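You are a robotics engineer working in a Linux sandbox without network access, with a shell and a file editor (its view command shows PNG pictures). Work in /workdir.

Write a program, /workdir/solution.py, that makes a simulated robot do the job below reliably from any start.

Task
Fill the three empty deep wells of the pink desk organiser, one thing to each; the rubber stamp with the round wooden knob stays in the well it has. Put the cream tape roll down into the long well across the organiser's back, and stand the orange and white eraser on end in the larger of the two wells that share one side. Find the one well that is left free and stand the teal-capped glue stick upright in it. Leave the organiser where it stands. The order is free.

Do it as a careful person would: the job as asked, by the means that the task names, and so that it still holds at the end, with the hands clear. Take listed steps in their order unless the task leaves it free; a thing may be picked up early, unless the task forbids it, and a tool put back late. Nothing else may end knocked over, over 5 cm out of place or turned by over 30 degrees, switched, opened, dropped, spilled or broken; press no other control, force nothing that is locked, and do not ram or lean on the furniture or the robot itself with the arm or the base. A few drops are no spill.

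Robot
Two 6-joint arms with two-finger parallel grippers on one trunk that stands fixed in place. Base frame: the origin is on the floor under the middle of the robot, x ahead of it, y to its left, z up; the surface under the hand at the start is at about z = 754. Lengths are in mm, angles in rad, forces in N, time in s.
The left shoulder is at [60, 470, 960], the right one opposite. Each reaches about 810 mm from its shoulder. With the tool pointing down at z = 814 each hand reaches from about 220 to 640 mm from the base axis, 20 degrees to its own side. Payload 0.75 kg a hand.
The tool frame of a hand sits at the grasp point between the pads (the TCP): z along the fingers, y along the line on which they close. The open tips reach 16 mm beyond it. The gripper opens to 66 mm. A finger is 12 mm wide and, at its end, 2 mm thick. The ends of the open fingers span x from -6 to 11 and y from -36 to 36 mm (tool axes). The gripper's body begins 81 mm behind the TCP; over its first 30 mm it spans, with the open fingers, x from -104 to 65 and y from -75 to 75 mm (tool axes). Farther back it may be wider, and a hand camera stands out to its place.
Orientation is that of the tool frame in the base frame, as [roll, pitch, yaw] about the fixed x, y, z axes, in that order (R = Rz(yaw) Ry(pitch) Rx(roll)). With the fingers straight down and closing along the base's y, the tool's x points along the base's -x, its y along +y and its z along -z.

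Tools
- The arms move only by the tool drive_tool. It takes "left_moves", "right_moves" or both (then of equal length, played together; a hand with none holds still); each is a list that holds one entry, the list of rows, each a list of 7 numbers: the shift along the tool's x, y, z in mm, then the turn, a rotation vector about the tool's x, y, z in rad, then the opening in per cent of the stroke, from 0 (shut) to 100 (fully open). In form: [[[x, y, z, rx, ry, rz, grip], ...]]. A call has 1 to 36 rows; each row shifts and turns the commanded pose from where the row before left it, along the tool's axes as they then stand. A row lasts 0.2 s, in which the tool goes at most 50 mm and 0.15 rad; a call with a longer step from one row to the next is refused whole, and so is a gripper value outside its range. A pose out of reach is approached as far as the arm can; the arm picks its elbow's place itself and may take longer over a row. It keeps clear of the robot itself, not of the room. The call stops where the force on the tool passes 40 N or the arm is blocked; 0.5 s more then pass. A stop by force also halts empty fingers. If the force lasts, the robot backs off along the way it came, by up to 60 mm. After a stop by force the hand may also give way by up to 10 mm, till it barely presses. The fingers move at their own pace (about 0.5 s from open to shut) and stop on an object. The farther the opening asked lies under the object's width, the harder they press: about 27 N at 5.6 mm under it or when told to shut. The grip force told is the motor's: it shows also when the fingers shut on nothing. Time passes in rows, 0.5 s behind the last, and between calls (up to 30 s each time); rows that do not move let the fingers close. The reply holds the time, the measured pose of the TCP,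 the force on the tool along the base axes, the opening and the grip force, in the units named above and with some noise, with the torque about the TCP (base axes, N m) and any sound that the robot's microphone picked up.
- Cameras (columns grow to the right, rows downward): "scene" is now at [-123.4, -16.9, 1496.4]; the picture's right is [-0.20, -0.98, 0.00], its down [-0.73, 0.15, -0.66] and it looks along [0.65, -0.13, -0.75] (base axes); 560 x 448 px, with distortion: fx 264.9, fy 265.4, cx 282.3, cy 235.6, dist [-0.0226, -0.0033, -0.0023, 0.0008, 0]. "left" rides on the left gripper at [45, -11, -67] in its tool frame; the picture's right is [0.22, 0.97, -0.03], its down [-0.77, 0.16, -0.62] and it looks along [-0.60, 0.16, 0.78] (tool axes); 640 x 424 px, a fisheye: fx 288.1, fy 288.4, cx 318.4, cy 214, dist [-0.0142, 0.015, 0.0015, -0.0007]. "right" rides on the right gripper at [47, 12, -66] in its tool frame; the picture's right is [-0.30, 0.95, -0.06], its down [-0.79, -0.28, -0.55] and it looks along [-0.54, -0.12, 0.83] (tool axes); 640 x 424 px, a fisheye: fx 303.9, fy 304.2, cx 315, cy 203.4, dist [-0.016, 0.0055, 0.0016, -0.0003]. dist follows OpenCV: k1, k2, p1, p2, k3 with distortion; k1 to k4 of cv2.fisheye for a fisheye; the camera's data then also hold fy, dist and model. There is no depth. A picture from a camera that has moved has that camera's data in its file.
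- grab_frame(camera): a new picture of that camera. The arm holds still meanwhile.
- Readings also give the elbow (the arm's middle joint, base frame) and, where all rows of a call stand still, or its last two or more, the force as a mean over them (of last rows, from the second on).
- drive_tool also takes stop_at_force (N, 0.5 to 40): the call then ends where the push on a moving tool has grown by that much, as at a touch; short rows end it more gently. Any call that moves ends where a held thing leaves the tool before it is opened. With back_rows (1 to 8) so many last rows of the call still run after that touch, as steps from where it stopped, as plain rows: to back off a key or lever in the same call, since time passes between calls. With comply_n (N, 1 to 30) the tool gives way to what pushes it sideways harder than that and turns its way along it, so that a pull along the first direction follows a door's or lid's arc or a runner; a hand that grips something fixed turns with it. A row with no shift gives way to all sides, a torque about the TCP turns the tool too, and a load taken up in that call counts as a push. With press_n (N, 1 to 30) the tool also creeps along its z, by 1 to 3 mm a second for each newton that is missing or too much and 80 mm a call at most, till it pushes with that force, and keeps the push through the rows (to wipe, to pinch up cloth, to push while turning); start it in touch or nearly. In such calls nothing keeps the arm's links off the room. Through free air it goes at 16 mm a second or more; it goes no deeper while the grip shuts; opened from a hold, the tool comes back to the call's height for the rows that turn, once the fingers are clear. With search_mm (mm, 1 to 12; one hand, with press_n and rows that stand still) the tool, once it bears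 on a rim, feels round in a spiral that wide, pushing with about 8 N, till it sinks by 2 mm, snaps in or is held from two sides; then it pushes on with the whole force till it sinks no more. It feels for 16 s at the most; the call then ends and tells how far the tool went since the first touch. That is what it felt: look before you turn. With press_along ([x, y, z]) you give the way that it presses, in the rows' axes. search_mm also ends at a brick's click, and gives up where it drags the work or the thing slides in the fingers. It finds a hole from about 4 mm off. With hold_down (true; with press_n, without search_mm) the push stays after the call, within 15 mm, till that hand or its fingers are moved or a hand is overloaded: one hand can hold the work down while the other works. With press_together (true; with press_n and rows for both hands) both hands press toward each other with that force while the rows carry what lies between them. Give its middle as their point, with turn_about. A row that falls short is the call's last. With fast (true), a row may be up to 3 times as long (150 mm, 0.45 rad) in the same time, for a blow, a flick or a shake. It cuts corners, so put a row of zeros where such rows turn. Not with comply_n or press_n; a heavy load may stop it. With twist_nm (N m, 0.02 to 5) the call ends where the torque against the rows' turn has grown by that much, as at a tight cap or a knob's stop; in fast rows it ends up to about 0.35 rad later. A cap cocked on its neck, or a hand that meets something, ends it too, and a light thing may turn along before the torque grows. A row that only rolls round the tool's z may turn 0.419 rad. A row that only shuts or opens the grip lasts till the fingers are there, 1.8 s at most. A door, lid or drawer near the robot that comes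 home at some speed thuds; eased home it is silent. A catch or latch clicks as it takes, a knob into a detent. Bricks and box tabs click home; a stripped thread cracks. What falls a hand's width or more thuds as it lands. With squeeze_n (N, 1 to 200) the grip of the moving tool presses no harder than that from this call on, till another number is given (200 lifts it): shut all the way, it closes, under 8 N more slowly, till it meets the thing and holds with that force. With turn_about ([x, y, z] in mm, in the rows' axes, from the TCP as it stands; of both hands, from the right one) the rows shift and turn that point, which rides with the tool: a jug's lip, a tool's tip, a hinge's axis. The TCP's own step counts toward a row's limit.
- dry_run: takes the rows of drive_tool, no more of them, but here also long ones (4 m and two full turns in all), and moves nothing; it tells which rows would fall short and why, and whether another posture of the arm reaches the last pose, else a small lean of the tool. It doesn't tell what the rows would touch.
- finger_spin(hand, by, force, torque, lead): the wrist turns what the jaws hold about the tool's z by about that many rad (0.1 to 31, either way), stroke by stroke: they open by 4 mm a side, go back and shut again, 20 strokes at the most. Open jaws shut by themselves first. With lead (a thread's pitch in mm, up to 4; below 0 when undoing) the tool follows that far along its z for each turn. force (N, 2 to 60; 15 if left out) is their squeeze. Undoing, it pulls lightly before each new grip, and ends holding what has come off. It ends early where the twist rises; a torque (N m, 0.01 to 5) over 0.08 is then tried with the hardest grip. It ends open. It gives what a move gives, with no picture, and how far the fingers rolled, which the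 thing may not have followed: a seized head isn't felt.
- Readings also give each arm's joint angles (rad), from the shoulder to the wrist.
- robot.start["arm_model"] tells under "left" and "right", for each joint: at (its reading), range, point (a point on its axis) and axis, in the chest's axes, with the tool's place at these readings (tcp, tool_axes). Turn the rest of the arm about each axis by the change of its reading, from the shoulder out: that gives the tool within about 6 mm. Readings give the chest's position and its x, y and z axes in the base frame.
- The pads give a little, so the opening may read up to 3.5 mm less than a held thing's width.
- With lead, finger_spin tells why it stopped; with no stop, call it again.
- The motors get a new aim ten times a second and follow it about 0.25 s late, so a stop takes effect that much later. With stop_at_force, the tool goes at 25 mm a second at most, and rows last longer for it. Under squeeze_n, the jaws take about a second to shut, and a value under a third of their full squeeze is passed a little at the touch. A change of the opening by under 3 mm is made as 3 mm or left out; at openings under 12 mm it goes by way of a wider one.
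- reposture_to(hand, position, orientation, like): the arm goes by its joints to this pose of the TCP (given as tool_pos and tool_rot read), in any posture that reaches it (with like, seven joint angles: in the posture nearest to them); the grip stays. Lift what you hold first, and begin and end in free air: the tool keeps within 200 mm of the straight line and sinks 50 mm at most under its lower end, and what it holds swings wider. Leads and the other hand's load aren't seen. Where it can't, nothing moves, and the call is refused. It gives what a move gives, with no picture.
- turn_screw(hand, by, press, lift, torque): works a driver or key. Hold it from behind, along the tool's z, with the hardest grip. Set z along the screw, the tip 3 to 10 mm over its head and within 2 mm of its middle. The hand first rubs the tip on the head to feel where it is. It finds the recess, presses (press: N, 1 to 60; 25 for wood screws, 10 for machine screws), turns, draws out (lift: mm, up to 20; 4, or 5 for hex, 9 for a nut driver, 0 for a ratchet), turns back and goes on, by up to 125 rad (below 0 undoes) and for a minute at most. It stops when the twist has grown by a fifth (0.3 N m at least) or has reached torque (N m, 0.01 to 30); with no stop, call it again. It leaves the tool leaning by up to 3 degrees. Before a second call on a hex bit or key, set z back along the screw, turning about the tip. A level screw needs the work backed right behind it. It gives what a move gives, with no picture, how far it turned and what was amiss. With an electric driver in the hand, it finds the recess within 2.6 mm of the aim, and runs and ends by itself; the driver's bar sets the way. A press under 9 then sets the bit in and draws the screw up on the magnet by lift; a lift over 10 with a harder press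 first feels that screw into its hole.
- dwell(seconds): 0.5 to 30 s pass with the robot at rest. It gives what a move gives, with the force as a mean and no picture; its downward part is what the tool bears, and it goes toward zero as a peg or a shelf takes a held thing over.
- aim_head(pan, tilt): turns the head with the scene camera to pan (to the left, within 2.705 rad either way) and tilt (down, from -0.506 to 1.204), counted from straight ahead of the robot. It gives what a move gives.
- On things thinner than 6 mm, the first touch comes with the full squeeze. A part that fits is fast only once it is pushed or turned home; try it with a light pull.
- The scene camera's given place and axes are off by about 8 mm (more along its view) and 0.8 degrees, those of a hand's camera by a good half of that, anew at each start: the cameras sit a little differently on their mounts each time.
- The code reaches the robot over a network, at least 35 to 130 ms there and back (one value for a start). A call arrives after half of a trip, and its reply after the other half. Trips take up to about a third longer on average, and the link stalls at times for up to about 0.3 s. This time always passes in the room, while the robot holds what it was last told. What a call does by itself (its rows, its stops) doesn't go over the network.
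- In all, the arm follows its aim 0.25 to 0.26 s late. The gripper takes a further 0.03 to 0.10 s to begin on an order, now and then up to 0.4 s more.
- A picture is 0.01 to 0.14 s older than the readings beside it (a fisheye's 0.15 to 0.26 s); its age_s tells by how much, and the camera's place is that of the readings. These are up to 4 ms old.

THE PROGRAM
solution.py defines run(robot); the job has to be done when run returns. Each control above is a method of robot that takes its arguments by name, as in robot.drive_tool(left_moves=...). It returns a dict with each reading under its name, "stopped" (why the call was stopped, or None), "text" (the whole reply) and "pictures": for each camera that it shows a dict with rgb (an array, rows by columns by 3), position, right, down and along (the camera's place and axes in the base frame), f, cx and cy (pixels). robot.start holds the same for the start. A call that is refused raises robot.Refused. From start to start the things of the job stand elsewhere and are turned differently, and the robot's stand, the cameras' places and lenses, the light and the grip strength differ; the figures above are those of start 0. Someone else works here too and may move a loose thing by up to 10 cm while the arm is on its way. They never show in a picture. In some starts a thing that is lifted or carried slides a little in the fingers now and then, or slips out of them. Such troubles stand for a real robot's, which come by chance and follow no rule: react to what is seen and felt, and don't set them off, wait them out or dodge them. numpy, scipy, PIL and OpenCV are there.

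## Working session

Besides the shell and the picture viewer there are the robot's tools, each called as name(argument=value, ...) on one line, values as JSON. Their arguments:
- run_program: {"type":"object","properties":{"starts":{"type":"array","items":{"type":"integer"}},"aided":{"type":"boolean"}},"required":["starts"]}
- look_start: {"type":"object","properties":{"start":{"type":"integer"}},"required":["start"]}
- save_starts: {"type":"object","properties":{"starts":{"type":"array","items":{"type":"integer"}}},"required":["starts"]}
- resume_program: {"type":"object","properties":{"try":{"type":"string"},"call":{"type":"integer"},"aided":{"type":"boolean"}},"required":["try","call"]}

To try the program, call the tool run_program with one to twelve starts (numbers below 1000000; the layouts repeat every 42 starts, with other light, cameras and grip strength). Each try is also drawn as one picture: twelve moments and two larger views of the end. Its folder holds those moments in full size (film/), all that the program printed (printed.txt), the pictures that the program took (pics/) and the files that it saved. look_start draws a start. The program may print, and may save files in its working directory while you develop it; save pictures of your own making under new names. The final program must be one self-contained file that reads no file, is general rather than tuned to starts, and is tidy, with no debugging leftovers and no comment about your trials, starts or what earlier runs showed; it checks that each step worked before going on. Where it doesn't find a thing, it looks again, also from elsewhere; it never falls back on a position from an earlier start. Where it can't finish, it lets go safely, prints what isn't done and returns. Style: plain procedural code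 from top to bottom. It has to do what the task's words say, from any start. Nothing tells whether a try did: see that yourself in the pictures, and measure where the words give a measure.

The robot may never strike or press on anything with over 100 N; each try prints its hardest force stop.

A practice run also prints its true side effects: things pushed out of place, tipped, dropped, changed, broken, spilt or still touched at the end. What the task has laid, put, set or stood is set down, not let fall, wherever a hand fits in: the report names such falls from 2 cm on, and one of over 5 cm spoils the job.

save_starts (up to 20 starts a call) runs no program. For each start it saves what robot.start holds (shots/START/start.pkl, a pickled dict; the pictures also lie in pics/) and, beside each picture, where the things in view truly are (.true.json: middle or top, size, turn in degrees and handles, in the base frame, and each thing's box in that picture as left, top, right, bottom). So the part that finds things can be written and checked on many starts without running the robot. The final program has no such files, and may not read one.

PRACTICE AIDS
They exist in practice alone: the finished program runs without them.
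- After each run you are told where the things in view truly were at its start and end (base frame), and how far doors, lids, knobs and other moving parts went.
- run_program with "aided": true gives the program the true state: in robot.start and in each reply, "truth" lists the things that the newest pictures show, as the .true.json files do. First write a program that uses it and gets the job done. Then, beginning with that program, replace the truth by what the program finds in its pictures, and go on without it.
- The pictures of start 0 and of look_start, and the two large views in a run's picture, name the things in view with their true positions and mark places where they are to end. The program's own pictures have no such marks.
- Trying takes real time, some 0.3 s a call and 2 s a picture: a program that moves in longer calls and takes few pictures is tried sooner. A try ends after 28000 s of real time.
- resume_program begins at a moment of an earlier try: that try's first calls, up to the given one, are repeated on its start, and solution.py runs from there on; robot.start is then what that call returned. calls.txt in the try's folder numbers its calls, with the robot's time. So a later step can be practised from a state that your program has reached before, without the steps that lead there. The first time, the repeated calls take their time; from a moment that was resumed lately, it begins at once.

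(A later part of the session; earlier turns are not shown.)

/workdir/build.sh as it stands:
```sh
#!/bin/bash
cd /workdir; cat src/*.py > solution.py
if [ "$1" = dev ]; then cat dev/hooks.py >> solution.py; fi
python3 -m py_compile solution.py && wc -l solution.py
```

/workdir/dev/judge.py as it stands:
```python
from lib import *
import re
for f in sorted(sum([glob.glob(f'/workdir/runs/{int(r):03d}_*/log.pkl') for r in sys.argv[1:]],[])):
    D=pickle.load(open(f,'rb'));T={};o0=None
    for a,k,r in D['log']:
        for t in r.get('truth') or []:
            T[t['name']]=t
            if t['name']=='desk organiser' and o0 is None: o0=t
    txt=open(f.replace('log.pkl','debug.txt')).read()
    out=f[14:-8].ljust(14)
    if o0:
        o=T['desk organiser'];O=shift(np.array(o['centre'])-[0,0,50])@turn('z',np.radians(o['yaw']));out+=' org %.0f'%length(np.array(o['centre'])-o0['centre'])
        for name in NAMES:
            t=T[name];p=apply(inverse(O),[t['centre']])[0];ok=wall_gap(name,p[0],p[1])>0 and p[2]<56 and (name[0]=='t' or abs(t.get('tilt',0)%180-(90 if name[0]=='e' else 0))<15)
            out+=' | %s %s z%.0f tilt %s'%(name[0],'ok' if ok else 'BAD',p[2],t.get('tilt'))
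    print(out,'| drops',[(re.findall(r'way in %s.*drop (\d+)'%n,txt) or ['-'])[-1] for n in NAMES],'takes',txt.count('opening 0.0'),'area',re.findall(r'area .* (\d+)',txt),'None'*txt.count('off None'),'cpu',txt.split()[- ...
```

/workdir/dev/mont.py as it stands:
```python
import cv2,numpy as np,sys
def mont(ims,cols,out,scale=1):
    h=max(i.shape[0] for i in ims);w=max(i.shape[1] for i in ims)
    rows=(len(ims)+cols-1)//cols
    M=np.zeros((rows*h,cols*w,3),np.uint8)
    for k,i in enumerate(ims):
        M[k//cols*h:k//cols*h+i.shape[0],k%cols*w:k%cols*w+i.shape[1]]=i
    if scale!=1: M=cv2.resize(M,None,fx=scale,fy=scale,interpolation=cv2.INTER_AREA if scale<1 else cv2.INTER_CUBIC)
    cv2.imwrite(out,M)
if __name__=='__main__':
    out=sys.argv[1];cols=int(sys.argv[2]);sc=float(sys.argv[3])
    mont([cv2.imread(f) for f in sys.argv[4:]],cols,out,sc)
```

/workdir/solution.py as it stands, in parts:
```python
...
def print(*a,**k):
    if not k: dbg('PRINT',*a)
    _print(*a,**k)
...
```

run_program(starts=[3033,3034,3035,3036,3037,3038,3039,3040,3041,3042,3043,3044], aided=true)

```text
start 3033: the program ran to its end; ended at 434 s after 184 calls; force stops 0; side effects: none; picture: runs/032_start3033/film.png
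truly, at the start (base frame, mm): tape roll middle [507.0, 26.0, 760.0], turned -54.0 degrees; glue stick middle [526.0, 195.0, 801.0], turned 1.0 degrees; pink organiser small well top [593.0, 192.0, 756.0], turned -63.0 degrees; eraser middle [557.0, -225.0, 758.0], turned -113.0 degrees; upper drawer of the pink organiser middle [644.0, 136.0, 808.0], slid to 0.0 (shut 0.0, open 72.0)
truly, at the end (base frame, mm): tape roll middle [692.0, 224.0, 781.0], turned 135.0 degrees; glue stick middle [595.0, 192.0, 805.0], turned -9.0 degrees; pink organiser small well top [593.0, 192.0, 756.0], turned -62.0 degrees; eraser middle [639.0, 209.0, 787.0], turned -168.0 degrees; pink organiser square well top [635.0, 214.0, 756.0], turned -62.0 degrees
truly, parts that move: upper drawer of the pink organiser slides from 0 (shut) to 72 (open) mm: 0 at the start, 0 to 0 on the way, 0 at the end; lower drawer of the pink organiser slides from 0 (shut) to 72 (open) mm: 0 at the start, 0 to 0 on the way, 0 at the end

start 3034: the program ran to its end; ended at 421 s after 179 calls; force stops 0; side effects: none; picture: runs/032_start3034/film.png
truly, at the start (base frame, mm): tape roll middle [335.0, -92.0, 754.0], turned -3.0 degrees; glue stick middle [274.0, -20.0, 794.0], turned -97.0 degrees; pink organiser small well top [494.0, 30.0, 750.0], turned -83.0 degrees; eraser middle [349.0, -314.0, 751.0], turned 38.0 degrees; upper drawer of the pink organiser middle [522.0, -41.0, 802.0], slid to 0.0 (shut 0.0, open 72.0); desk organiser middle [556.0, -37.0, 796.0], turned -83.0 degrees; lower drawer of the pink organiser middle [522.0, -41.0, 762.0], slid to 0.0 (shut 0.0, open 72.0); rubber stamp middle [543.0, -112.0, 789.0], turned 7.0 degrees
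truly, at the end (base frame, mm): tape roll middle [615.0, -90.0, 775.0], turned 90.0 degrees; glue stick middle [494.0, 28.0, 798.0], turned 46.0 degrees; pink organiser small well top [492.0, 32.0, 750.0], turned -83.0 degrees; eraser middle [547.0, 32.0, 781.0], turned -171.0 degrees; pink organiser square well top [539.0, 38.0, 750.0], turned -83.0 degrees
truly, parts that move: upper drawer of the pink organiser slides from 0 (shut) to 72 (open) mm: 0 at the start, 0 to 0 on the way, 0 at the end; lower drawer of the pink organiser slides from 0 (shut) to 72 (open) mm: 0 at the start, 0 to 0 on the way, 0 at the end

start 3035: the program ran to its end; ended at 406 s after 173 calls; force stops 0; side effects: none; picture: runs/032_start3035/film.png
truly, at the start (base frame, mm): tape roll middle [313.0, -34.0, 751.0], turned 14.0 degrees; glue stick middle [387.0, 32.0, 792.0], turned -87.0 degrees; pink organiser small well top [466.0, 80.0, 747.0], turned -74.0 degrees; eraser middle [414.0, -67.0, 749.0], turned -20.0 degrees; upper drawer of the pink organiser middle [504.0, 14.0, 800.0], slid to 0.0 (shut 0.0, open 72.0); rubber stamp middle [535.0, -53.0, 786.0], turned 16.0 degrees; lower drawer of the pink organiser middle [504.0, 14.0, 760.0], slid to 0.0 (shut 0.0, open 72.0); desk organiser middle [536.0, 23.0, 793.0], turned -74.0 degrees
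truly, at the end (base frame, mm): tape roll middle [577.0, 60.0, 773.0], turned -54.0 degrees; pink organiser long well top [582.0, 38.0, 747.0], turned -74.0 degrees; glue stick middle [464.0, 78.0, 796.0], turned -78.0 degrees; pink organiser small well top [465.0, 81.0, 747.0], turned -74.0 degrees; eraser middle [511.0, 94.0, 778.0], turned 5.0 degrees
truly, parts that move: upper drawer of the pink organiser slides from 0 (shut) to 72 (open) mm: 0 at the start, 0 to 0 on the way, 0 at the end; lower drawer of the pink organiser slides from 0 (shut) to 72 (open) mm: 0 at the start, 0 to 0 on the way, 0 at the end

start 3036: the program ran to its end; ended at 365 s after 154 calls; force stops 0; side effects: none; picture: runs/032_start3036/film.png
truly, at the start (base frame, mm): tape roll middle [279.0, -37.0, 751.0], turned 23.0 degrees; glue stick middle [284.0, 77.0, 791.0], turned -107.0 degrees; pink organiser small well top [568.0, 136.0, 747.0], turned -104.0 degrees; eraser middle [287.0, -167.0, 749.0], turned -167.0 degrees; rubber stamp middle [563.0, -14.0, 786.0], turned -14.0 degrees; upper drawer of the pink organiser middle [569.0, 60.0, 799.0], slid to 0.0 (shut 0.0, open 72.0); lower drawer of the pink organiser middle [569.0, 60.0, 760.0], slid to 0.0 (shut 0.0, open 72.0); desk organiser middle [601.0, 52.0, 793.0], turned -104.0 degrees; printed sheet middle [647.0, -253.0, 744.0], its own corners [[486.0, -168.0, 743.0], [513.0, -376.0, 745.0], [807.0, -337.0, 752.0], [781.0, -130.0, 743.0]], 100% lying open
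truly, at the end (base frame, mm): tape roll middle [660.0, 94.0, 770.0], turned -36.0 degrees; pink organiser long well top [648.0, 43.0, 747.0], turned -104.0 degrees; glue stick middle [568.0, 137.0, 795.0], turned -124.0 degrees; pink organiser small well top [568.0, 138.0, 747.0], turned -104.0 degrees; eraser middle [613.0, 127.0, 778.0], turned -29.0 degrees
truly, parts that move: upper drawer of the pink organiser slides from 0 (shut) to 72 (open) mm: 0 at the start, 0 to 0 on the way, 0 at the end; lower drawer of the pink organiser slides from 0 (shut) to 72 (open) mm: 0 at the start, 0 to 0 on the way, 0 at the end

start 3037: the program ran to its end; ended at 433 s after 177 calls; force stops 0; side effects: none; picture: runs/032_start3037/film.png
truly, at the start (base frame, mm): tape roll middle [422.0, -14.0, 753.0], turned 16.0 degrees; glue stick middle [307.0, 112.0, 794.0], turned -101.0 degrees; pink organiser small well top [488.0, 66.0, 749.0], turned -84.0 degrees; eraser middle [397.0, -161.0, 751.0], turned -10.0 degrees; upper drawer of the pink organiser middle [515.0, -5.0, 802.0], slid to 0.0 (shut 0.0, open 72.0); rubber stamp middle [534.0, -77.0, 788.0], turned 6.0 degrees; lower drawer of the pink organiser middle [515.0, -5.0, 762.0], slid to 0.0 (shut 0.0, open 72.0); desk organiser middle [548.0, -2.0, 795.0], turned -84.0 degrees
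truly, at the end (base frame, mm): tape roll middle [589.0, 72.0, 774.0], turned -69.0 degrees; pink organiser long well top [593.0, 7.0, 749.0], turned -83.0 degrees; glue stick middle [485.0, 66.0, 798.0], turned -106.0 degrees; pink organiser small well top [484.0, 67.0, 749.0], turned -83.0 degrees; eraser middle [533.0, 70.0, 780.0], turned -10.0 degrees
truly, parts that move: upper drawer of the pink organiser slides from 0 (shut) to 72 (open) mm: 0 at the start, 0 to 0 on the way, 0 at the end; lower drawer of the pink organiser slides from 0 (shut) to 72 (open) mm: 0 at the start, 0 to 0 on the way, 0 at the end
Setback: the eraser has moved.

start 3038: the program ran to its end; ended at 319 s after 140 calls; force stops 0; side effects: none; picture: runs/032_start3038/film.png
truly, at the start (base frame, mm): tape roll middle [430.0, 211.0, 766.0], turned 142.0 degrees; glue stick middle [346.0, 265.0, 806.0], turned -28.0 degrees; pink organiser small well top [425.0, 404.0, 762.0], turned -59.0 degrees; eraser middle [479.0, -24.0, 764.0], turned 95.0 degrees; upper drawer of the pink organiser middle [480.0, 351.0, 814.0], slid to 0.0 (shut 0.0, open 72.0); desk organiser middle [508.0, 368.0, 808.0], turned -59.0 degrees; lower drawer of the pink organiser middle [480.0, 351.0, 775.0], slid to 0.0 (shut 0.0, open 72.0); rubber stamp middle [527.0, 294.0, 801.0], turned 31.0 degrees
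truly, at the end (base frame, mm): tape roll middle [567.0, 356.0, 788.0], turned 128.0 degrees; pink organiser long well top [550.0, 393.0, 762.0], turned -59.0 degrees; glue stick middle [426.0, 405.0, 810.0], turned 116.0 degrees; pink organiser small well top [426.0, 404.0, 762.0], turned -59.0 degrees; eraser middle [464.0, 433.0, 793.0], turned -154.0 degrees; pink organiser square well top [466.0, 429.0, 762.0], turned -59.0 degrees; upper drawer of the pink organiser middle [480.0, 351.0, 814.0], slid to 0.0 (shut 0.0, open 72.0); desk organiser middle [509.0, 368.0, 808.0], turned -59.0 degrees; lower drawer of the pink organiser middle [480.0, 351.0, 775.0], slid to 0.0 (shut 0.0, open 72.0); rubber stamp middle [527.0, 294.0, 801.0], turned 31.0 degrees
truly, parts that move: upper drawer of the pink organiser slides from 0 (shut) to 72 (open) mm: 0 at the start, 0 to 0 on the way, 0 at the end; lower drawer of the pink organiser slides from 0 (shut) to 72 (open) mm: 0 at the start, 0 to 0 on the way, 0 at the end

start 3039: the program ran to its end; ended at 413 s after 174 calls; force stops 0; side effects: none; picture: runs/032_start3039/film.png
truly, at the start (base frame, mm): tape roll middle [307.0, -15.0, 759.0], turned -173.0 degrees; glue stick middle [385.0, 238.0, 799.0], turned -137.0 degrees; pink organiser small well top [484.0, 31.0, 755.0], turned -85.0 degrees; eraser middle [382.0, -214.0, 757.0], turned 72.0 degrees; upper drawer of the pink organiser middle [509.0, -40.0, 807.0], slid to 0.0 (shut 0.0, open 72.0); rubber stamp middle [527.0, -112.0, 794.0], turned 5.0 degrees; lower drawer of the pink organiser middle [509.0, -40.0, 768.0], slid to 0.0 (shut 0.0, open 72.0); desk organiser middle [542.0, -37.0, 801.0], turned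 -85.0 degrees
truly, at the end (base frame, mm): tape roll middle [582.0, 8.0, 780.0], turned 65.0 degrees; pink organiser long well top [589.0, -32.0, 755.0], turned -85.0 degrees; glue stick middle [482.0, 31.0, 803.0], turned -171.0 degrees; pink organiser small well top [483.0, 33.0, 755.0], turned -85.0 degrees; eraser middle [534.0, 28.0, 786.0], turned -7.0 degrees; pink organiser square well top [530.0, 37.0, 755.0], turned -85.0 degrees
truly, parts that move: upper drawer of the pink organiser slides from 0 (shut) to 72 (open) mm: 0 at the start, 0 to 0 on the way, 0 at the end; lower drawer of the pink organiser slides from 0 (shut) to 72 (open) mm: 0 at the start, 0 to 0 on the way, 0 at the end

start 3040: the program ran to its end; ended at 440 s after 185 calls; force stops 0; side effects: none; picture: runs/032_start3040/film.png
truly, at the start (base frame, mm): tape roll middle [260.0, 60.0, 758.0], turned -35.0 degrees; glue stick middle [440.0, 198.0, 799.0], turned 150.0 degrees; pink organiser small well top [485.0, 143.0, 754.0], turned -91.0 degrees; eraser middle [378.0, -191.0, 756.0], turned -173.0 degrees; upper drawer of the pink organiser middle [503.0, 69.0, 807.0], slid to 0.0 (shut 0.0, open 72.0); rubber stamp middle [514.0, -4.0, 793.0], turned -1.0 degrees; desk organiser middle [537.0, 69.0, 800.0], turned -91.0 degrees; lower drawer of the pink organiser middle [503.0, 69.0, 767.0], slid to 0.0 (shut 0.0, open 72.0)
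truly, at the end (base frame, mm): tape roll middle [583.0, 76.0, 779.0], turned 56.0 degrees; pink organiser long well top [586.0, 67.0, 754.0], turned -91.0 degrees; glue stick middle [488.0, 138.0, 803.0], turned 139.0 degrees; pink organiser small well top [487.0, 143.0, 754.0], turned -91.0 degrees; eraser middle [530.0, 142.0, 785.0], turned -10.0 degrees
truly, parts that move: upper drawer of the pink organiser slides from 0 (shut) to 72 (open) mm: 0 at the start, 0 to 0 on the way, 0 at the end; lower drawer of the pink organiser slides from 0 (shut) to 72 (open) mm: 0 at the start, 0 to 0 on the way, 0 at the end
Setback: the tape roll has moved.

start 3041: the program ran to its end; ended at 560 s after 229 calls; force stops 0; side effects: none; picture: runs/032_start3041/film.png
truly, at the start (base frame, mm): tape roll middle [233.0, 14.0, 752.0], turned 2.0 degrees; pink organiser long well top [462.0, 125.0, 748.0], turned -66.0 degrees; glue stick middle [319.0, 260.0, 793.0], turned 53.0 degrees; pink organiser small well top [340.0, 152.0, 748.0], turned -66.0 degrees; eraser middle [257.0, -80.0, 750.0], turned 64.0 degrees; upper drawer of the pink organiser middle [387.0, 92.0, 800.0], slid to 0.0 (shut 0.0, open 72.0); rubber stamp middle [427.0, 30.0, 787.0], turned 24.0 degrees; desk organiser middle [418.0, 106.0, 794.0], turned -66.0 degrees; lower drawer of the pink organiser middle [387.0, 92.0, 761.0], slid to 0.0 (shut 0.0, open 72.0); printed sheet middle [624.0, -175.0, 745.0], its own corners [[461.0, -94.0, 744.0], [494.0, -302.0, 746.0], [787.0, -254.0, 753.0], [755.0, -48.0, 744.0]], 100% lying open
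truly, at the end (base frame, mm): tape roll middle [471.0, 113.0, 773.0], turned 116.0 degrees; pink organiser long well top [462.0, 126.0, 748.0], turned -66.0 degrees; glue stick middle [340.0, 153.0, 797.0], turned 78.0 degrees; pink organiser small well top [341.0, 153.0, 748.0], turned -66.0 degrees; eraser middle [385.0, 170.0, 779.0], turned -164.0 degrees
truly, parts that move: upper drawer of the pink organiser slides from 0 (shut) to 72 (open) mm: 0 at the start, 0 to 0 on the way, 0 at the end; lower drawer of the pink organiser slides from 0 (shut) to 72 (open) mm: 0 at the start, 0 to 0 on the way, 0 at the end
Setback: the tape roll has moved.
Setback: the tape roll slipped out of the fingers.

start 3042: the program ran to its end; ended at 371 s after 151 calls; force stops 0; side effects: none; picture: runs/032_start3042/film.png
truly, at the start (base frame, mm): tape roll middle [311.0, 135.0, 756.0], turned -149.0 degrees; glue stick middle [220.0, 96.0, 797.0], turned -32.0 degrees; pink organiser small well top [414.0, 141.0, 752.0], turned -99.0 degrees; eraser middle [263.0, -166.0, 754.0], turned 68.0 degrees; upper drawer of the pink organiser middle [421.0, 66.0, 804.0], slid to 0.0 (shut 0.0, open 72.0); rubber stamp middle [421.0, -8.0, 791.0], turned -9.0 degrees; desk organiser middle [454.0, 60.0, 798.0], turned -99.0 degrees; lower drawer of the pink organiser middle [421.0, 66.0, 765.0], slid to 0.0 (shut 0.0, open 72.0)
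truly, at the end (base frame, mm): tape roll middle [509.0, 80.0, 777.0], turned -62.0 degrees; pink organiser long well top [502.0, 53.0, 752.0], turned -99.0 degrees; glue stick middle [413.0, 143.0, 801.0], turned -146.0 degrees; pink organiser small well top [415.0, 142.0, 752.0], turned -99.0 degrees; eraser middle [461.0, 132.0, 783.0], turned 159.0 degrees
truly, parts that move: upper drawer of the pink organiser slides from 0 (shut) to 72 (open) mm: 0 at the start, 0 to 0 on the way, 0 at the end; lower drawer of the pink organiser slides from 0 (shut) to 72 (open) mm: 0 at the start, 0 to 0 on the way, 0 at the end

start 3043: the program ran to its end; ended at 400 s after 165 calls; force stops 0; side effects: none; picture: runs/032_start3043/film.png
truly, at the start (base frame, mm): tape roll middle [215.0, -32.0, 753.0], turned 178.0 degrees; glue stick middle [292.0, 68.0, 794.0], turned 76.0 degrees; pink organiser small well top [452.0, 21.0, 749.0], turned -97.0 degrees; eraser middle [260.0, -213.0, 751.0], turned 145.0 degrees; upper drawer of the pink organiser middle [461.0, -54.0, 802.0], slid to 0.0 (shut 0.0, open 72.0); rubber stamp middle [463.0, -128.0, 788.0], turned -7.0 degrees; desk organiser middle [494.0, -58.0, 795.0], turned -97.0 degrees; lower drawer of the pink organiser middle [461.0, -54.0, 762.0], slid to 0.0 (shut 0.0, open 72.0); printed sheet middle [577.0, -319.0, 746.0], its own corners [[432.0, -210.0, 746.0], [425.0, -420.0, 747.0], [722.0, -428.0, 754.0], [729.0, -219.0, 746.0]], 100% lying open
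truly, at the end (base frame, mm): tape roll middle [545.0, -84.0, 774.0], turned -102.0 degrees; glue stick middle [453.0, 21.0, 798.0], turned 55.0 degrees; pink organiser small well top [452.0, 22.0, 749.0], turned -98.0 degrees; eraser middle [501.0, 11.0, 780.0], turned -13.0 degrees; pink organiser square well top [499.0, 16.0, 749.0], turned -98.0 degrees
truly, parts that move: upper drawer of the pink organiser slides from 0 (shut) to 72 (open) mm: 0 at the start, 0 to 0 on the way, 0 at the end; lower drawer of the pink organiser slides from 0 (shut) to 72 (open) mm: 0 at the start, 0 to 0 on the way, 0 at the end

start 3044: the program ran to its end; ended at 429 s after 182 calls; force stops 0; side effects: none; picture: runs/032_start3044/film.png
truly, at the start (base frame, mm): tape roll middle [357.0, 62.0, 762.0], turned -166.0 degrees; glue stick middle [316.0, 183.0, 802.0], turned 129.0 degrees; pink organiser small well top [417.0, 182.0, 758.0], turned -67.0 degrees; eraser middle [339.0, -53.0, 759.0], turned -60.0 degrees; upper drawer of the pink organiser middle [463.0, 121.0, 810.0], slid to 0.0 (shut 0.0, open 72.0); rubber stamp middle [502.0, 58.0, 797.0], turned 23.0 degrees; desk organiser middle [494.0, 134.0, 804.0], turned -67.0 degrees; lower drawer of the pink organiser middle [463.0, 121.0, 770.0], slid to 0.0 (shut 0.0, open 72.0)
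truly, at the end (base frame, mm): tape roll middle [525.0, 192.0, 783.0], turned -34.0 degrees; pink organiser long well top [538.0, 152.0, 758.0], turned -67.0 degrees; glue stick middle [416.0, 182.0, 806.0], turned 153.0 degrees; pink organiser small well top [417.0, 181.0, 758.0], turned -67.0 degrees; eraser middle [460.0, 201.0, 789.0], turned 8.0 degrees
truly, parts that move: upper drawer of the pink organiser slides from 0 (shut) to 72 (open) mm: 0 at the start, 0 to 0 on the way, 0 at the end; lower drawer of the pink organiser slides from 0 (shut) to 72 (open) mm: 0 at the start, 0 to 0 on the way, 0 at the end
Setback: the eraser slipped out of the fingers.
```

```bash
cd /workdir/dev && python judge.py 31 32
```

```text
031_start3023  org 3 | g ok z53 tilt 0 | t ok z29 tilt 90 | e ok z35 tilt 90 | drops ['12', '44', '24'] takes 5 area ['485', '459', '143']  cpu 36.7
031_start3028  org 1 | g ok z52 tilt 0 | t ok z29 tilt 90 | e ok z35 tilt 90 | drops ['4', '29', '2'] takes 5 area ['481', '532', '128']  cpu 31.8
031_start3029  org 3 | g ok z53 tilt 0 | t ok z29 tilt 90 | e ok z35 tilt 90 | drops ['17', '32', '4'] takes 6 area ['448', '405', '134'] None cpu 41.8
031_start3030  org 1 | g ok z52 tilt 0 | t ok z29 tilt 90 | e ok z35 tilt 90 | drops ['5', '31', '3'] takes 5 area ['508', '358', '127']  cpu 40.5
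032_start3033  org 1 | g ok z53 tilt 0 | t ok z29 tilt 90 | e ok z35 tilt 90 | drops ['10', '41', '16'] takes 5 area ['502', '411', '155']  cpu 31.0
032_start3034  org 4 | g ok z52 tilt 0 | t ok z29 tilt 90 | e ok z35 tilt 90 | drops ['13', '43', '21'] takes 5 area ['483', '244', '139']  cpu 33.2
032_start3035  org 2 | g ok z53 tilt 0 | t ok z30 tilt 90 | e ok z35 tilt 90 | drops ['9', '35', '8'] takes 5 area ['473', '380', '124']  cpu 35.7
032_start3036  org 2 | g ok z52 tilt 0 | t ok z27 tilt 45 | e ok z35 tilt 90 | drops ['9', '58', '18'] takes 4 area ['499', '429', '136']  cpu 31.9
032_start3037  org 4 | g ok z53 tilt 0 | t ok z29 tilt 90 | e ok z35 tilt 90 | drops ['8', '42', '11'] takes 5 area ['487', '420', '140']  cpu 38.9
032_start3038  org 1 | g ok z52 tilt 0 | t ok z30 tilt 62 | e ok z35 tilt 90 | drops ['20', '18', '6'] takes 5 area ['492', '629', '149'] NoneNoneNone cpu 33.3
032_start3039  org 1 | g ok z52 tilt 0 | t ok z29 tilt 90 | e ok z35 tilt 90 | drops ['11', '44', '18'] takes 5 area ['494', '429', '135']  cpu 33.5
032_start3040  org 1 | g ok z53 tilt 0 | t ok z29 tilt 90 | e ok z35 tilt 90 | drops ['10', '35', '10'] takes 5 area ['468', '634', '136']  cpu 42.5
032_start3041  org 0 | g ok z53 tilt 0 | t ok z29 tilt 121 | e ok z35 tilt 90 | drops ['6', '17', '3'] takes 7 area ['490', '970', '150']  cpu 65.5
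032_start3042  org 1 | g ok z53 tilt 0 | t ok z29 tilt 55 | e ok z35 tilt 90 | drops ['18', '42', '4'] takes 4 area ['500', '238', '153']  cpu 33.0
032_start3043  org 0 | g ok z53 tilt 0 | t ok z29 tilt 90 | e ok z35 tilt 90 | drops ['8', '29', '17'] takes 5 area ['470', '377', '132']  cpu 42.3
032_start3044  org 0 | g ok z52 tilt 0 | t ok z29 tilt 59 | e ok z35 tilt 90 | drops ['4', '20', '4'] takes 6 area ['484', '469', '125']  cpu 44.4
```

```bash
cd /workdir && bash build.sh && md5sum solution.py && awk 'length>120{print FILENAME": "FNR}' solution.py; grep -n -i -E "truth|[^_]open\(|pickle|debug|imwrite" solution.py; python - <<'E'
import ast,re
s=open('/workdir/solution.py').read();t=ast.parse(s)
names=[n.name for n in t.body if isinstance(n,ast.FunctionDef)]+[x.id for n in t.body if isinstance(n,ast.Assign) for g in n.targets for x in ast.walk(g) if isinstance(x,ast.Name)]
print('unused',[n for n in names if len(re.findall(r'\b'+n+r'\b',s))<2])
E
```

```text
1739 solution.py
0ee9780dc8d6322bde187e3b66c4de1f  solution.py
unused ['run']
```

run_program(starts=[3045,3046,3047,3048,3049,3050,3051,3052,3053,3054,3055,3056])

```text
start 3045: the program ran to its end; ended at 442 s after 179 calls; force stops 0; side effects: none; picture: runs/033_start3045/film.png
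truly, at the start (base frame, mm): tape roll middle [336.0, -15.0, 757.0], turned 25.0 degrees; glue stick middle [408.0, 62.0, 798.0], turned -13.0 degrees; pink organiser small well top [503.0, 129.0, 753.0], turned -108.0 degrees; eraser middle [390.0, -106.0, 755.0], turned -50.0 degrees; upper drawer of the pink organiser middle [497.0, 53.0, 806.0], slid to 0.0 (shut 0.0, open 72.0); rubber stamp middle [486.0, -20.0, 792.0], turned -18.0 degrees; lower drawer of the pink organiser middle [497.0, 53.0, 766.0], slid to 0.0 (shut 0.0, open 72.0); desk organiser middle [529.0, 43.0, 799.0], turned -108.0 degrees
truly, at the end (base frame, mm): tape roll middle [565.0, -33.0, 779.0], turned 69.0 degrees; pink organiser long well top [574.0, 28.0, 753.0], turned -108.0 degrees; glue stick middle [503.0, 130.0, 802.0], turned 21.0 degrees; pink organiser small well top [502.0, 129.0, 753.0], turned -108.0 degrees; eraser middle [545.0, 115.0, 784.0], turned 160.0 degrees
truly, parts that move: upper drawer of the pink organiser slides from 0 (shut) to 72 (open) mm: 0 at the start, 0 to 0 on the way, 0 at the end; lower drawer of the pink organiser slides from 0 (shut) to 72 (open) mm: 0 at the start, 0 to 0 on the way, 0 at the end

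start 3046: the program ran to its end; ended at 325 s after 148 calls; force stops 0; side effects: none; picture: runs/033_start3046/film.png
truly, at the start (base frame, mm): tape roll middle [167.0, 748.0, 768.0], turned -176.0 degrees; glue stick middle [111.0, 812.0, 808.0], turned 82.0 degrees; pink organiser small well top [55.0, 937.0, 764.0], turned 9.0 degrees; eraser middle [429.0, 774.0, 765.0], turned 105.0 degrees; upper drawer of the pink organiser middle [125.0, 967.0, 816.0], slid to 0.0 (shut 0.0, open 72.0); desk organiser middle [120.0, 1000.0, 810.0], turned 9.0 degrees; lower drawer of the pink organiser middle [125.0, 967.0, 776.0], slid to 0.0 (shut 0.0, open 72.0); rubber stamp middle [195.0, 990.0, 803.0], turned 99.0 degrees
truly, at the end (base frame, mm): tape roll middle [72.0, 1038.0, 789.0], turned 7.0 degrees; glue stick middle [56.0, 935.0, 812.0], turned 14.0 degrees; pink organiser small well top [54.0, 937.0, 764.0], turned 8.0 degrees; eraser middle [53.0, 986.0, 795.0], turned -95.0 degrees
truly, parts that move: upper drawer of the pink organiser slides from 0 (shut) to 72 (open) mm: 0 at the start, 0 to 0 on the way, 0 at the end; lower drawer of the pink organiser slides from 0 (shut) to 72 (open) mm: 0 at the start, 0 to 0 on the way, 0 at the end

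start 3047: the program ran to its end; ended at 402 s after 172 calls; force stops 0; side effects: none; picture: runs/033_start3047/film.png
truly, at the start (base frame, mm): tape roll middle [343.0, 50.0, 754.0], turned -10.0 degrees; glue stick middle [405.0, 187.0, 794.0], turned 76.0 degrees; pink organiser small well top [483.0, 13.0, 750.0], turned -88.0 degrees; eraser middle [232.0, -235.0, 751.0], turned -75.0 degrees; upper drawer of the pink organiser middle [504.0, -60.0, 802.0], slid to 0.0 (shut 0.0, open 72.0); rubber stamp middle [518.0, -133.0, 789.0], turned 2.0 degrees; lower drawer of the pink organiser middle [504.0, -60.0, 762.0], slid to 0.0 (shut 0.0, open 72.0); desk organiser middle [538.0, -59.0, 796.0], turned -88.0 degrees; printed sheet middle [512.0, -343.0, 746.0], its own corners [[371.0, -229.0, 746.0], [357.0, -439.0, 747.0], [653.0, -457.0, 754.0], [667.0, -248.0, 746.0]], 100% lying open
truly, at the end (base frame, mm): tape roll middle [589.0, -99.0, 775.0], turned 83.0 degrees; glue stick middle [482.0, 12.0, 798.0], turned 4.0 degrees; pink organiser small well top [483.0, 11.0, 750.0], turned -88.0 degrees; eraser middle [536.0, 21.0, 781.0], turned 176.0 degrees
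truly, parts that move: upper drawer of the pink organiser slides from 0 (shut) to 72 (open) mm: 0 at the start, 0 to 0 on the way, 0 at the end; lower drawer of the pink organiser slides from 0 (shut) to 72 (open) mm: 0 at the start, 0 to 0 on the way, 0 at the end

start 3048: the program ran to its end; ended at 333 s after 149 calls; force stops 0; side effects: none; picture: runs/033_start3048/film.png
truly, at the start (base frame, mm): tape roll middle [218.0, 711.0, 766.0], turned 92.0 degrees; glue stick middle [116.0, 796.0, 807.0], turned 132.0 degrees; pink organiser small well top [152.0, 877.0, 762.0], turned 3.0 degrees; eraser middle [351.0, 718.0, 764.0], turned -172.0 degrees; pink organiser square well top [149.0, 925.0, 762.0], turned 3.0 degrees
truly, at the end (base frame, mm): tape roll middle [257.0, 983.0, 787.0], turned 4.0 degrees; pink organiser long well top [220.0, 980.0, 762.0], turned 2.0 degrees; glue stick middle [152.0, 876.0, 811.0], turned 139.0 degrees; pink organiser small well top [150.0, 877.0, 762.0], turned 2.0 degrees; eraser middle [151.0, 924.0, 793.0], turned 88.0 degrees
truly, parts that move: upper drawer of the pink organiser slides from 0 (shut) to 72 (open) mm: 0 at the start, 0 to 0 on the way, 0 at the end; lower drawer of the pink organiser slides from 0 (shut) to 72 (open) mm: 0 at the start, 0 to 0 on the way, 0 at the end

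start 3049: the program ran to its end; ended at 343 s after 139 calls; force stops 0; side effects: none; picture: runs/033_start3049/film.png
truly, at the start (base frame, mm): tape roll middle [285.0, 160.0, 753.0], turned -140.0 degrees; glue stick middle [382.0, 113.0, 794.0], turned -30.0 degrees; pink organiser small well top [507.0, 183.0, 749.0], turned -106.0 degrees; eraser middle [336.0, -102.0, 751.0], turned 112.0 degrees; rubber stamp middle [496.0, 34.0, 788.0], turned -16.0 degrees; upper drawer of the pink organiser middle [505.0, 107.0, 802.0], slid to 0.0 (shut 0.0, open 72.0); desk organiser middle [538.0, 98.0, 795.0], turned -106.0 degrees; lower drawer of the pink organiser middle [505.0, 107.0, 762.0], slid to 0.0 (shut 0.0, open 72.0); printed sheet middle [628.0, -271.0, 746.0], its own corners [[473.0, -175.0, 746.0], [486.0, -384.0, 747.0], [782.0, -366.0, 754.0], [770.0, -157.0, 746.0]], 100% lying open
truly, at the end (base frame, mm): tape roll middle [584.0, 84.0, 775.0], turned -79.0 degrees; pink organiser long well top [583.0, 87.0, 749.0], turned -106.0 degrees; glue stick middle [507.0, 186.0, 798.0], turned -42.0 degrees; pink organiser small well top [507.0, 185.0, 749.0], turned -106.0 degrees; eraser middle [550.0, 172.0, 780.0], turned 155.0 degrees
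truly, parts that move: upper drawer of the pink organiser slides from 0 (shut) to 72 (open) mm: 0 at the start, 0 to 0 on the way, 0 at the end; lower drawer of the pink organiser slides from 0 (shut) to 72 (open) mm: 0 at the start, 0 to 0 on the way, 0 at the end

start 3050: the program ran to its end; ended at 429 s after 192 calls; force stops 0; side effects: none; picture: runs/033_start3050/film.png
truly, at the start (base frame, mm): tape roll middle [273.0, 15.0, 764.0], turned -17.0 degrees; glue stick middle [296.0, 173.0, 805.0], turned 37.0 degrees; pink organiser small well top [428.0, 96.0, 760.0], turned -91.0 degrees; eraser middle [325.0, -40.0, 762.0], turned 173.0 degrees; upper drawer of the pink organiser middle [446.0, 23.0, 813.0], slid to 0.0 (shut 0.0, open 72.0); rubber stamp middle [457.0, -50.0, 799.0], turned -1.0 degrees; desk organiser middle [480.0, 22.0, 806.0], turned -91.0 degrees; lower drawer of the pink organiser middle [446.0, 23.0, 773.0], slid to 0.0 (shut 0.0, open 72.0)
truly, at the end (base frame, mm): tape roll middle [531.0, 36.0, 786.0], turned -86.0 degrees; glue stick middle [428.0, 94.0, 809.0], turned 37.0 degrees; pink organiser small well top [429.0, 96.0, 760.0], turned -91.0 degrees; eraser middle [477.0, 96.0, 791.0], turned 169.0 degrees
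truly, parts that move: upper drawer of the pink organiser slides from 0 (shut) to 72 (open) mm: 0 at the start, 0 to 0 on the way, 0 at the end; lower drawer of the pink organiser slides from 0 (shut) to 72 (open) mm: 0 at the start, 0 to 0 on the way, 0 at the end
Setback: the eraser slipped out of the fingers.

start 3051: the program ran to its end; ended at 442 s after 186 calls; force stops 0; side effects: none; picture: runs/033_start3051/film.png
truly, at the start (base frame, mm): tape roll middle [460.0, -96.0, 750.0], turned 147.0 degrees; glue stick middle [301.0, 70.0, 790.0], turned 116.0 degrees; pink organiser small well top [564.0, -21.0, 746.0], turned -109.0 degrees; eraser middle [374.0, -168.0, 748.0], turned -37.0 degrees; rubber stamp middle [546.0, -169.0, 785.0], turned -19.0 degrees; upper drawer of the pink organiser middle [558.0, -96.0, 798.0], slid to 0.0 (shut 0.0, open 72.0); desk organiser middle [590.0, -107.0, 792.0], turned -109.0 degrees; lower drawer of the pink organiser middle [558.0, -96.0, 759.0], slid to 0.0 (shut 0.0, open 72.0)
truly, at the end (base frame, mm): glue stick middle [563.0, -21.0, 794.0], turned -116.0 degrees; pink organiser small well top [563.0, -20.0, 746.0], turned -108.0 degrees
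truly, parts that move: upper drawer of the pink organiser slides from 0 (shut) to 72 (open) mm: 0 at the start, 0 to 0 on the way, 0 at the end; lower drawer of the pink organiser slides from 0 (shut) to 72 (open) mm: 0 at the start, 0 to 0 on the way, 0 at the end

start 3052: the program ran to its end; ended at 448 s after 178 calls; force stops 0; side effects: none; picture: runs/033_start3052/film.png
truly, at the start (base frame, mm): tape roll middle [399.0, 114.0, 749.0], turned -108.0 degrees; glue stick middle [407.0, 224.0, 789.0], turned 85.0 degrees; pink organiser small well top [506.0, 121.0, 745.0], turned -109.0 degrees; eraser middle [384.0, -178.0, 747.0], turned 81.0 degrees; upper drawer of the pink organiser middle [500.0, 45.0, 797.0], slid to 0.0 (shut 0.0, open 72.0); rubber stamp middle [487.0, -27.0, 784.0], turned -19.0 degrees; lower drawer of the pink organiser middle [500.0, 45.0, 757.0], slid to 0.0 (shut 0.0, open 72.0); desk organiser middle [532.0, 34.0, 791.0], turned -109.0 degrees
truly, at the end (base frame, mm): tape roll middle [561.0, -42.0, 770.0], turned -107.0 degrees; pink organiser long well top [577.0, 17.0, 745.0], turned -109.0 degrees; glue stick middle [505.0, 119.0, 793.0], turned 81.0 degrees; pink organiser small well top [506.0, 120.0, 745.0], turned -109.0 degrees; eraser middle [551.0, 104.0, 776.0], turned -20.0 degrees
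truly, parts that move: upper drawer of the pink organiser slides from 0 (shut) to 72 (open) mm: 0 at the start, 0 to 0 on the way, 0 at the end; lower drawer of the pink organiser slides from 0 (shut) to 72 (open) mm: 0 at the start, 0 to 0 on the way, 0 at the end
Setback: the tape roll has moved.

start 3053: the program ran to its end; ended at 377 s after 151 calls; force stops 0; side effects: none; picture: runs/033_start3053/film.png
truly, at the start (base frame, mm): tape roll middle [282.0, 97.0, 753.0], turned -20.0 degrees; glue stick middle [304.0, 177.0, 793.0], turned -25.0 degrees; pink organiser small well top [507.0, 142.0, 749.0], turned -100.0 degrees; eraser middle [365.0, -181.0, 751.0], turned 102.0 degrees; rubber stamp middle [512.0, -8.0, 788.0], turned -10.0 degrees; upper drawer of the pink organiser middle [513.0, 66.0, 801.0], slid to 0.0 (shut 0.0, open 72.0); desk organiser middle [546.0, 60.0, 795.0], turned -100.0 degrees; lower drawer of the pink organiser middle [513.0, 66.0, 761.0], slid to 0.0 (shut 0.0, open 72.0)
truly, at the end (base frame, mm): tape roll middle [603.0, 80.0, 774.0], turned 68.0 degrees; pink organiser long well top [594.0, 51.0, 749.0], turned -100.0 degrees; glue stick middle [514.0, 145.0, 797.0], turned 119.0 degrees; pink organiser small well top [508.0, 141.0, 749.0], turned -100.0 degrees; eraser middle [559.0, 140.0, 780.0], turned 153.0 degrees; pink organiser square well top [555.0, 133.0, 749.0], turned -100.0 degrees
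truly, parts that move: upper drawer of the pink organiser slides from 0 (shut) to 72 (open) mm: 0 at the start, 0 to 0 on the way, 0 at the end; lower drawer of the pink organiser slides from 0 (shut) to 72 (open) mm: 0 at the start, 0 to 0 on the way, 0 at the end

start 3054: the program ran to its end; ended at 518 s after 202 calls; force stops 0; side effects: none; picture: runs/033_start3054/film.png
truly, at the start (base frame, mm): tape roll middle [348.0, -112.0, 751.0], turned -81.0 degrees; glue stick middle [240.0, 31.0, 791.0], turned 127.0 degrees; pink organiser small well top [386.0, 96.0, 747.0], turned -70.0 degrees; eraser middle [327.0, -187.0, 749.0], turned 69.0 degrees; upper drawer of the pink organiser middle [429.0, 33.0, 799.0], slid to 0.0 (shut 0.0, open 72.0); desk organiser middle [460.0, 44.0, 793.0], turned -70.0 degrees; lower drawer of the pink organiser middle [429.0, 33.0, 759.0], slid to 0.0 (shut 0.0, open 72.0); rubber stamp middle [464.0, -32.0, 786.0], turned 20.0 degrees; printed sheet middle [510.0, -265.0, 743.0], its own corners [[356.0, -169.0, 743.0], [367.0, -378.0, 745.0], [664.0, -361.0, 751.0], [652.0, -152.0, 743.0]], 100% lying open
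truly, at the end (base frame, mm): tape roll middle [501.0, 84.0, 772.0], turned -64.0 degrees; pink organiser long well top [505.0, 62.0, 747.0], turned -70.0 degrees; glue stick middle [385.0, 96.0, 795.0], turned 148.0 degrees; pink organiser small well top [385.0, 97.0, 747.0], turned -70.0 degrees; eraser middle [430.0, 113.0, 778.0], turned 8.0 degrees
truly, parts that move: upper drawer of the pink organiser slides from 0 (shut) to 72 (open) mm: 0 at the start, 0 to 0 on the way, 0 at the end; lower drawer of the pink organiser slides from 0 (shut) to 72 (open) mm: 0 at the start, 0 to 0 on the way, 0 at the end
Setback: the tape roll slid in the fingers.

start 3055: the program ran to its end; ended at 420 s after 169 calls; force stops 0; side effects: none; picture: runs/033_start3055/film.png
truly, at the start (base frame, mm): tape roll middle [349.0, -79.0, 750.0], turned 131.0 degrees; glue stick middle [266.0, 104.0, 790.0], turned 171.0 degrees; pink organiser small well top [508.0, 95.0, 746.0], turned -113.0 degrees; eraser middle [435.0, -137.0, 748.0], turned -66.0 degrees; rubber stamp middle [479.0, -52.0, 785.0], turned -23.0 degrees; upper drawer of the pink organiser middle [497.0, 20.0, 798.0], slid to 0.0 (shut 0.0, open 72.0); desk organiser middle [527.0, 7.0, 792.0], turned -113.0 degrees; lower drawer of the pink organiser middle [497.0, 20.0, 758.0], slid to 0.0 (shut 0.0, open 72.0)
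truly, at the end (base frame, mm): tape roll middle [555.0, -61.0, 771.0], turned -106.0 degrees; glue stick middle [504.0, 89.0, 794.0], turned 15.0 degrees; pink organiser small well top [506.0, 96.0, 746.0], turned -112.0 degrees; eraser middle [559.0, 80.0, 777.0], turned 157.0 degrees; pink organiser square well top [550.0, 78.0, 746.0], turned -112.0 degrees
truly, parts that move: upper drawer of the pink organiser slides from 0 (shut) to 72 (open) mm: 0 at the start, 0 to 0 on the way, 0 at the end; lower drawer of the pink organiser slides from 0 (shut) to 72 (open) mm: 0 at the start, 0 to 0 on the way, 0 at the end

start 3056: the program ran to its end; ended at 404 s after 172 calls; force stops 0; side effects: none; picture: runs/033_start3056/film.png
truly, at the start (base frame, mm): tape roll middle [313.0, 11.0, 765.0], turned -96.0 degrees; glue stick middle [245.0, 255.0, 806.0], turned -107.0 degrees; pink organiser small well top [452.0, 247.0, 761.0], turned -85.0 degrees; eraser middle [401.0, 60.0, 763.0], turned 119.0 degrees; upper drawer of the pink organiser middle [477.0, 176.0, 814.0], slid to 0.0 (shut 0.0, open 72.0); rubber stamp middle [495.0, 104.0, 800.0], turned 5.0 degrees; desk organiser middle [511.0, 178.0, 807.0], turned -85.0 degrees; lower drawer of the pink organiser middle [477.0, 176.0, 774.0], slid to 0.0 (shut 0.0, open 72.0)
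truly, at the end (base frame, mm): tape roll middle [563.0, 229.0, 786.0], turned -86.0 degrees; pink organiser long well top [561.0, 182.0, 761.0], turned -85.0 degrees; glue stick middle [455.0, 241.0, 810.0], turned -147.0 degrees; pink organiser small well top [454.0, 247.0, 761.0], turned -85.0 degrees; eraser middle [502.0, 250.0, 792.0], turned -9.0 degrees; upper drawer of the pink organiser middle [479.0, 175.0, 814.0], slid to 0.0 (shut 0.0, open 72.0)
truly, parts that move: upper drawer of the pink organiser slides from 0 (shut) to 72 (open) mm: 0 at the start, 0 to 0 on the way, 0 at the end; lower drawer of the pink organiser slides from 0 (shut) to 72 (open) mm: 0 at the start, 0 to 0 on the way, 0 at the end
Setback: the left hand is held back.
Setback: the glue stick slid in the fingers.
```

```bash
cd /workdir && md5sum solution.py && cat dev/sheet.py && cd dev && python sheet.py 33; ls ../runs/033_start3051/pics/*.png | sed 's/.*\///' | tr '\n' ' '; echo; ls ../runs/033_start3056/pics/*.png | sed 's/.*\///' | tr '\n' ' '
```

```text
0ee9780dc8d6322bde187e3b66c4de1f  solution.py
"""sheet.py run: the last hand picture of each try, cut round the organiser"""
import sys,glob,cv2,numpy as np
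ims=[]
for d in sorted(glob.glob('/workdir/runs/%03d_*'%int(sys.argv[1]))):
    f=[f for f in sorted(glob.glob(d+'/pics/*.png')) if 'scene' not in f][-1];im=cv2.imread(f)
    r=im.astype(float)+8;m=(r[...,2]>1.3*r[...,1]).astype(np.uint8);n,l,s,c=cv2.connectedComponentsWithStats(m);x,y,w,h,_=s[1+s[1:,4].argmax()]
    k=int(max(w,h)+10);im=cv2.getRectSubPix(im,(k,k),(float(x+w/2),float(y+h/2)));im=cv2.resize(im,(360,360),interpolation=cv2.INTER_CUBIC)
    im=(255*(im/255.)**.65).astype(np.uint8);cv2.putText(im,d.split('start')[1],(4,18),0,.6,(255,0,0),2);ims.append(im)
ims+=[0*ims[0]]*(-len(ims)%4)
cv2.imwrite('/tmp/sheet.png',np.vstack([np.hstack(ims[i:i+4]) for i in range(0,len(ims),4)]))
000_left.png 000_right.png 000_scene.png 005_scene.png 007_right.png 012_right.png 014_right.png 017_right.png 019_right.png 023_right.png 026_right.png 028_right.png 031_right.png 036_left.png 041_left.png 043_left.png 048_left.png 050_left.png 053_left.png 055_left.png 058_left.png 065_left.png 073_left.png 077_left.png 082_left.png 089_left.png 104_right.png 106_right.png 111_right.png 116_right.png 120_right.png 124_right.png 133_right.png 139_right.png 144_right.png 147_right.png 152_right.png 159_right.png 168_right.png 170_right.png 174_right.png 179_right.png 182_right.png 184_right.png 194_right.png 198_right.png 202_right.png 205_right.png 210_right.png 213_right.png 222_right.png 
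000_left.png 000_right.png 000_scene.png 005_scene.png 007_left.png 012_left.png 014_left.png 017_left.png 022_left.png 024_left.png 027_left.png 029_left.png 031_left.png 034_left.png 038_left.png 041_left.png 045_left.png 050_left.png 057_left.png 060_left.png 061_left.png 063_left.png 067_left.png 076_left.png 078_left.png 083_left.png 086_left.png 090_left.png 093_left.png 102_left.png 106_left.png 110_left.png 114_left.png 118_left.png 122_left.png 131_left.png 133_left.png 137_right.png 141_right.png 143_right.png 145_right.png 148_right.png 150_right.png 152_right.png 154_right.png 159_right.png 165_right.png 168_right.png 172_right.png 183_left.png 186_left.png 189_left.png 193_left.png 196_left.png 199_left.png 207_left.png 
```

View /tmp/sheet.png

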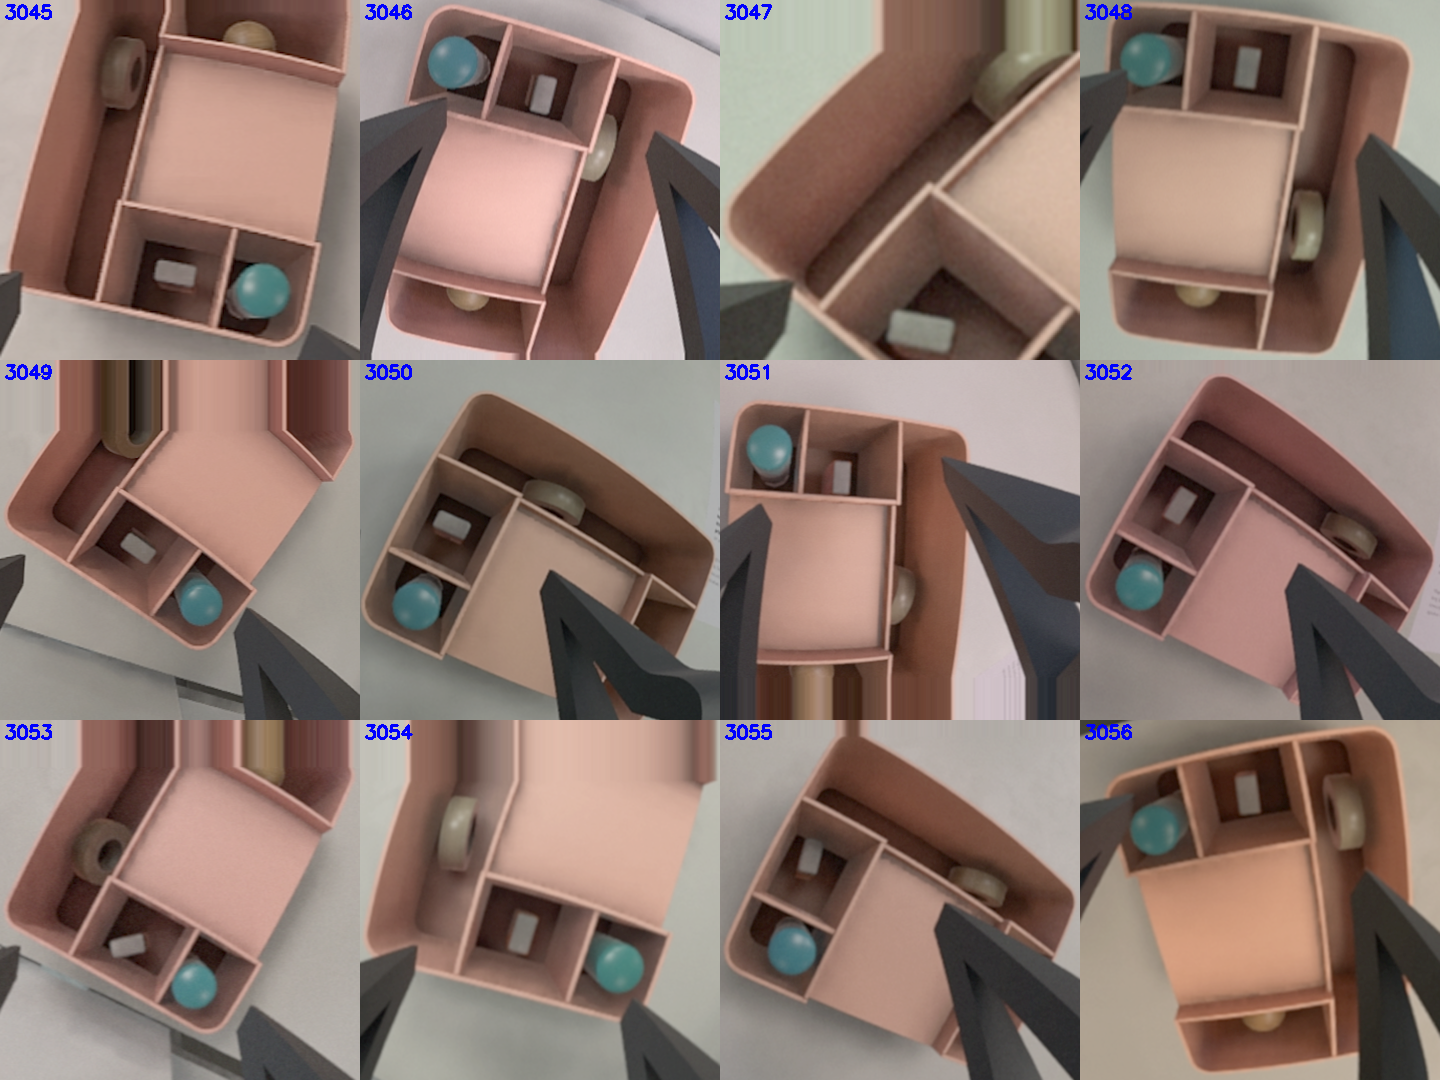

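```bash
cd /workdir/dev && P=../runs/033_start3056/pics && python mont.py /tmp/a.png 3 0.6 $P/045_left.png $P/050_left.png $P/057_left.png $P/060_left.png $P/063_left.png $P/067_left.png
```

```text
(no output)
```

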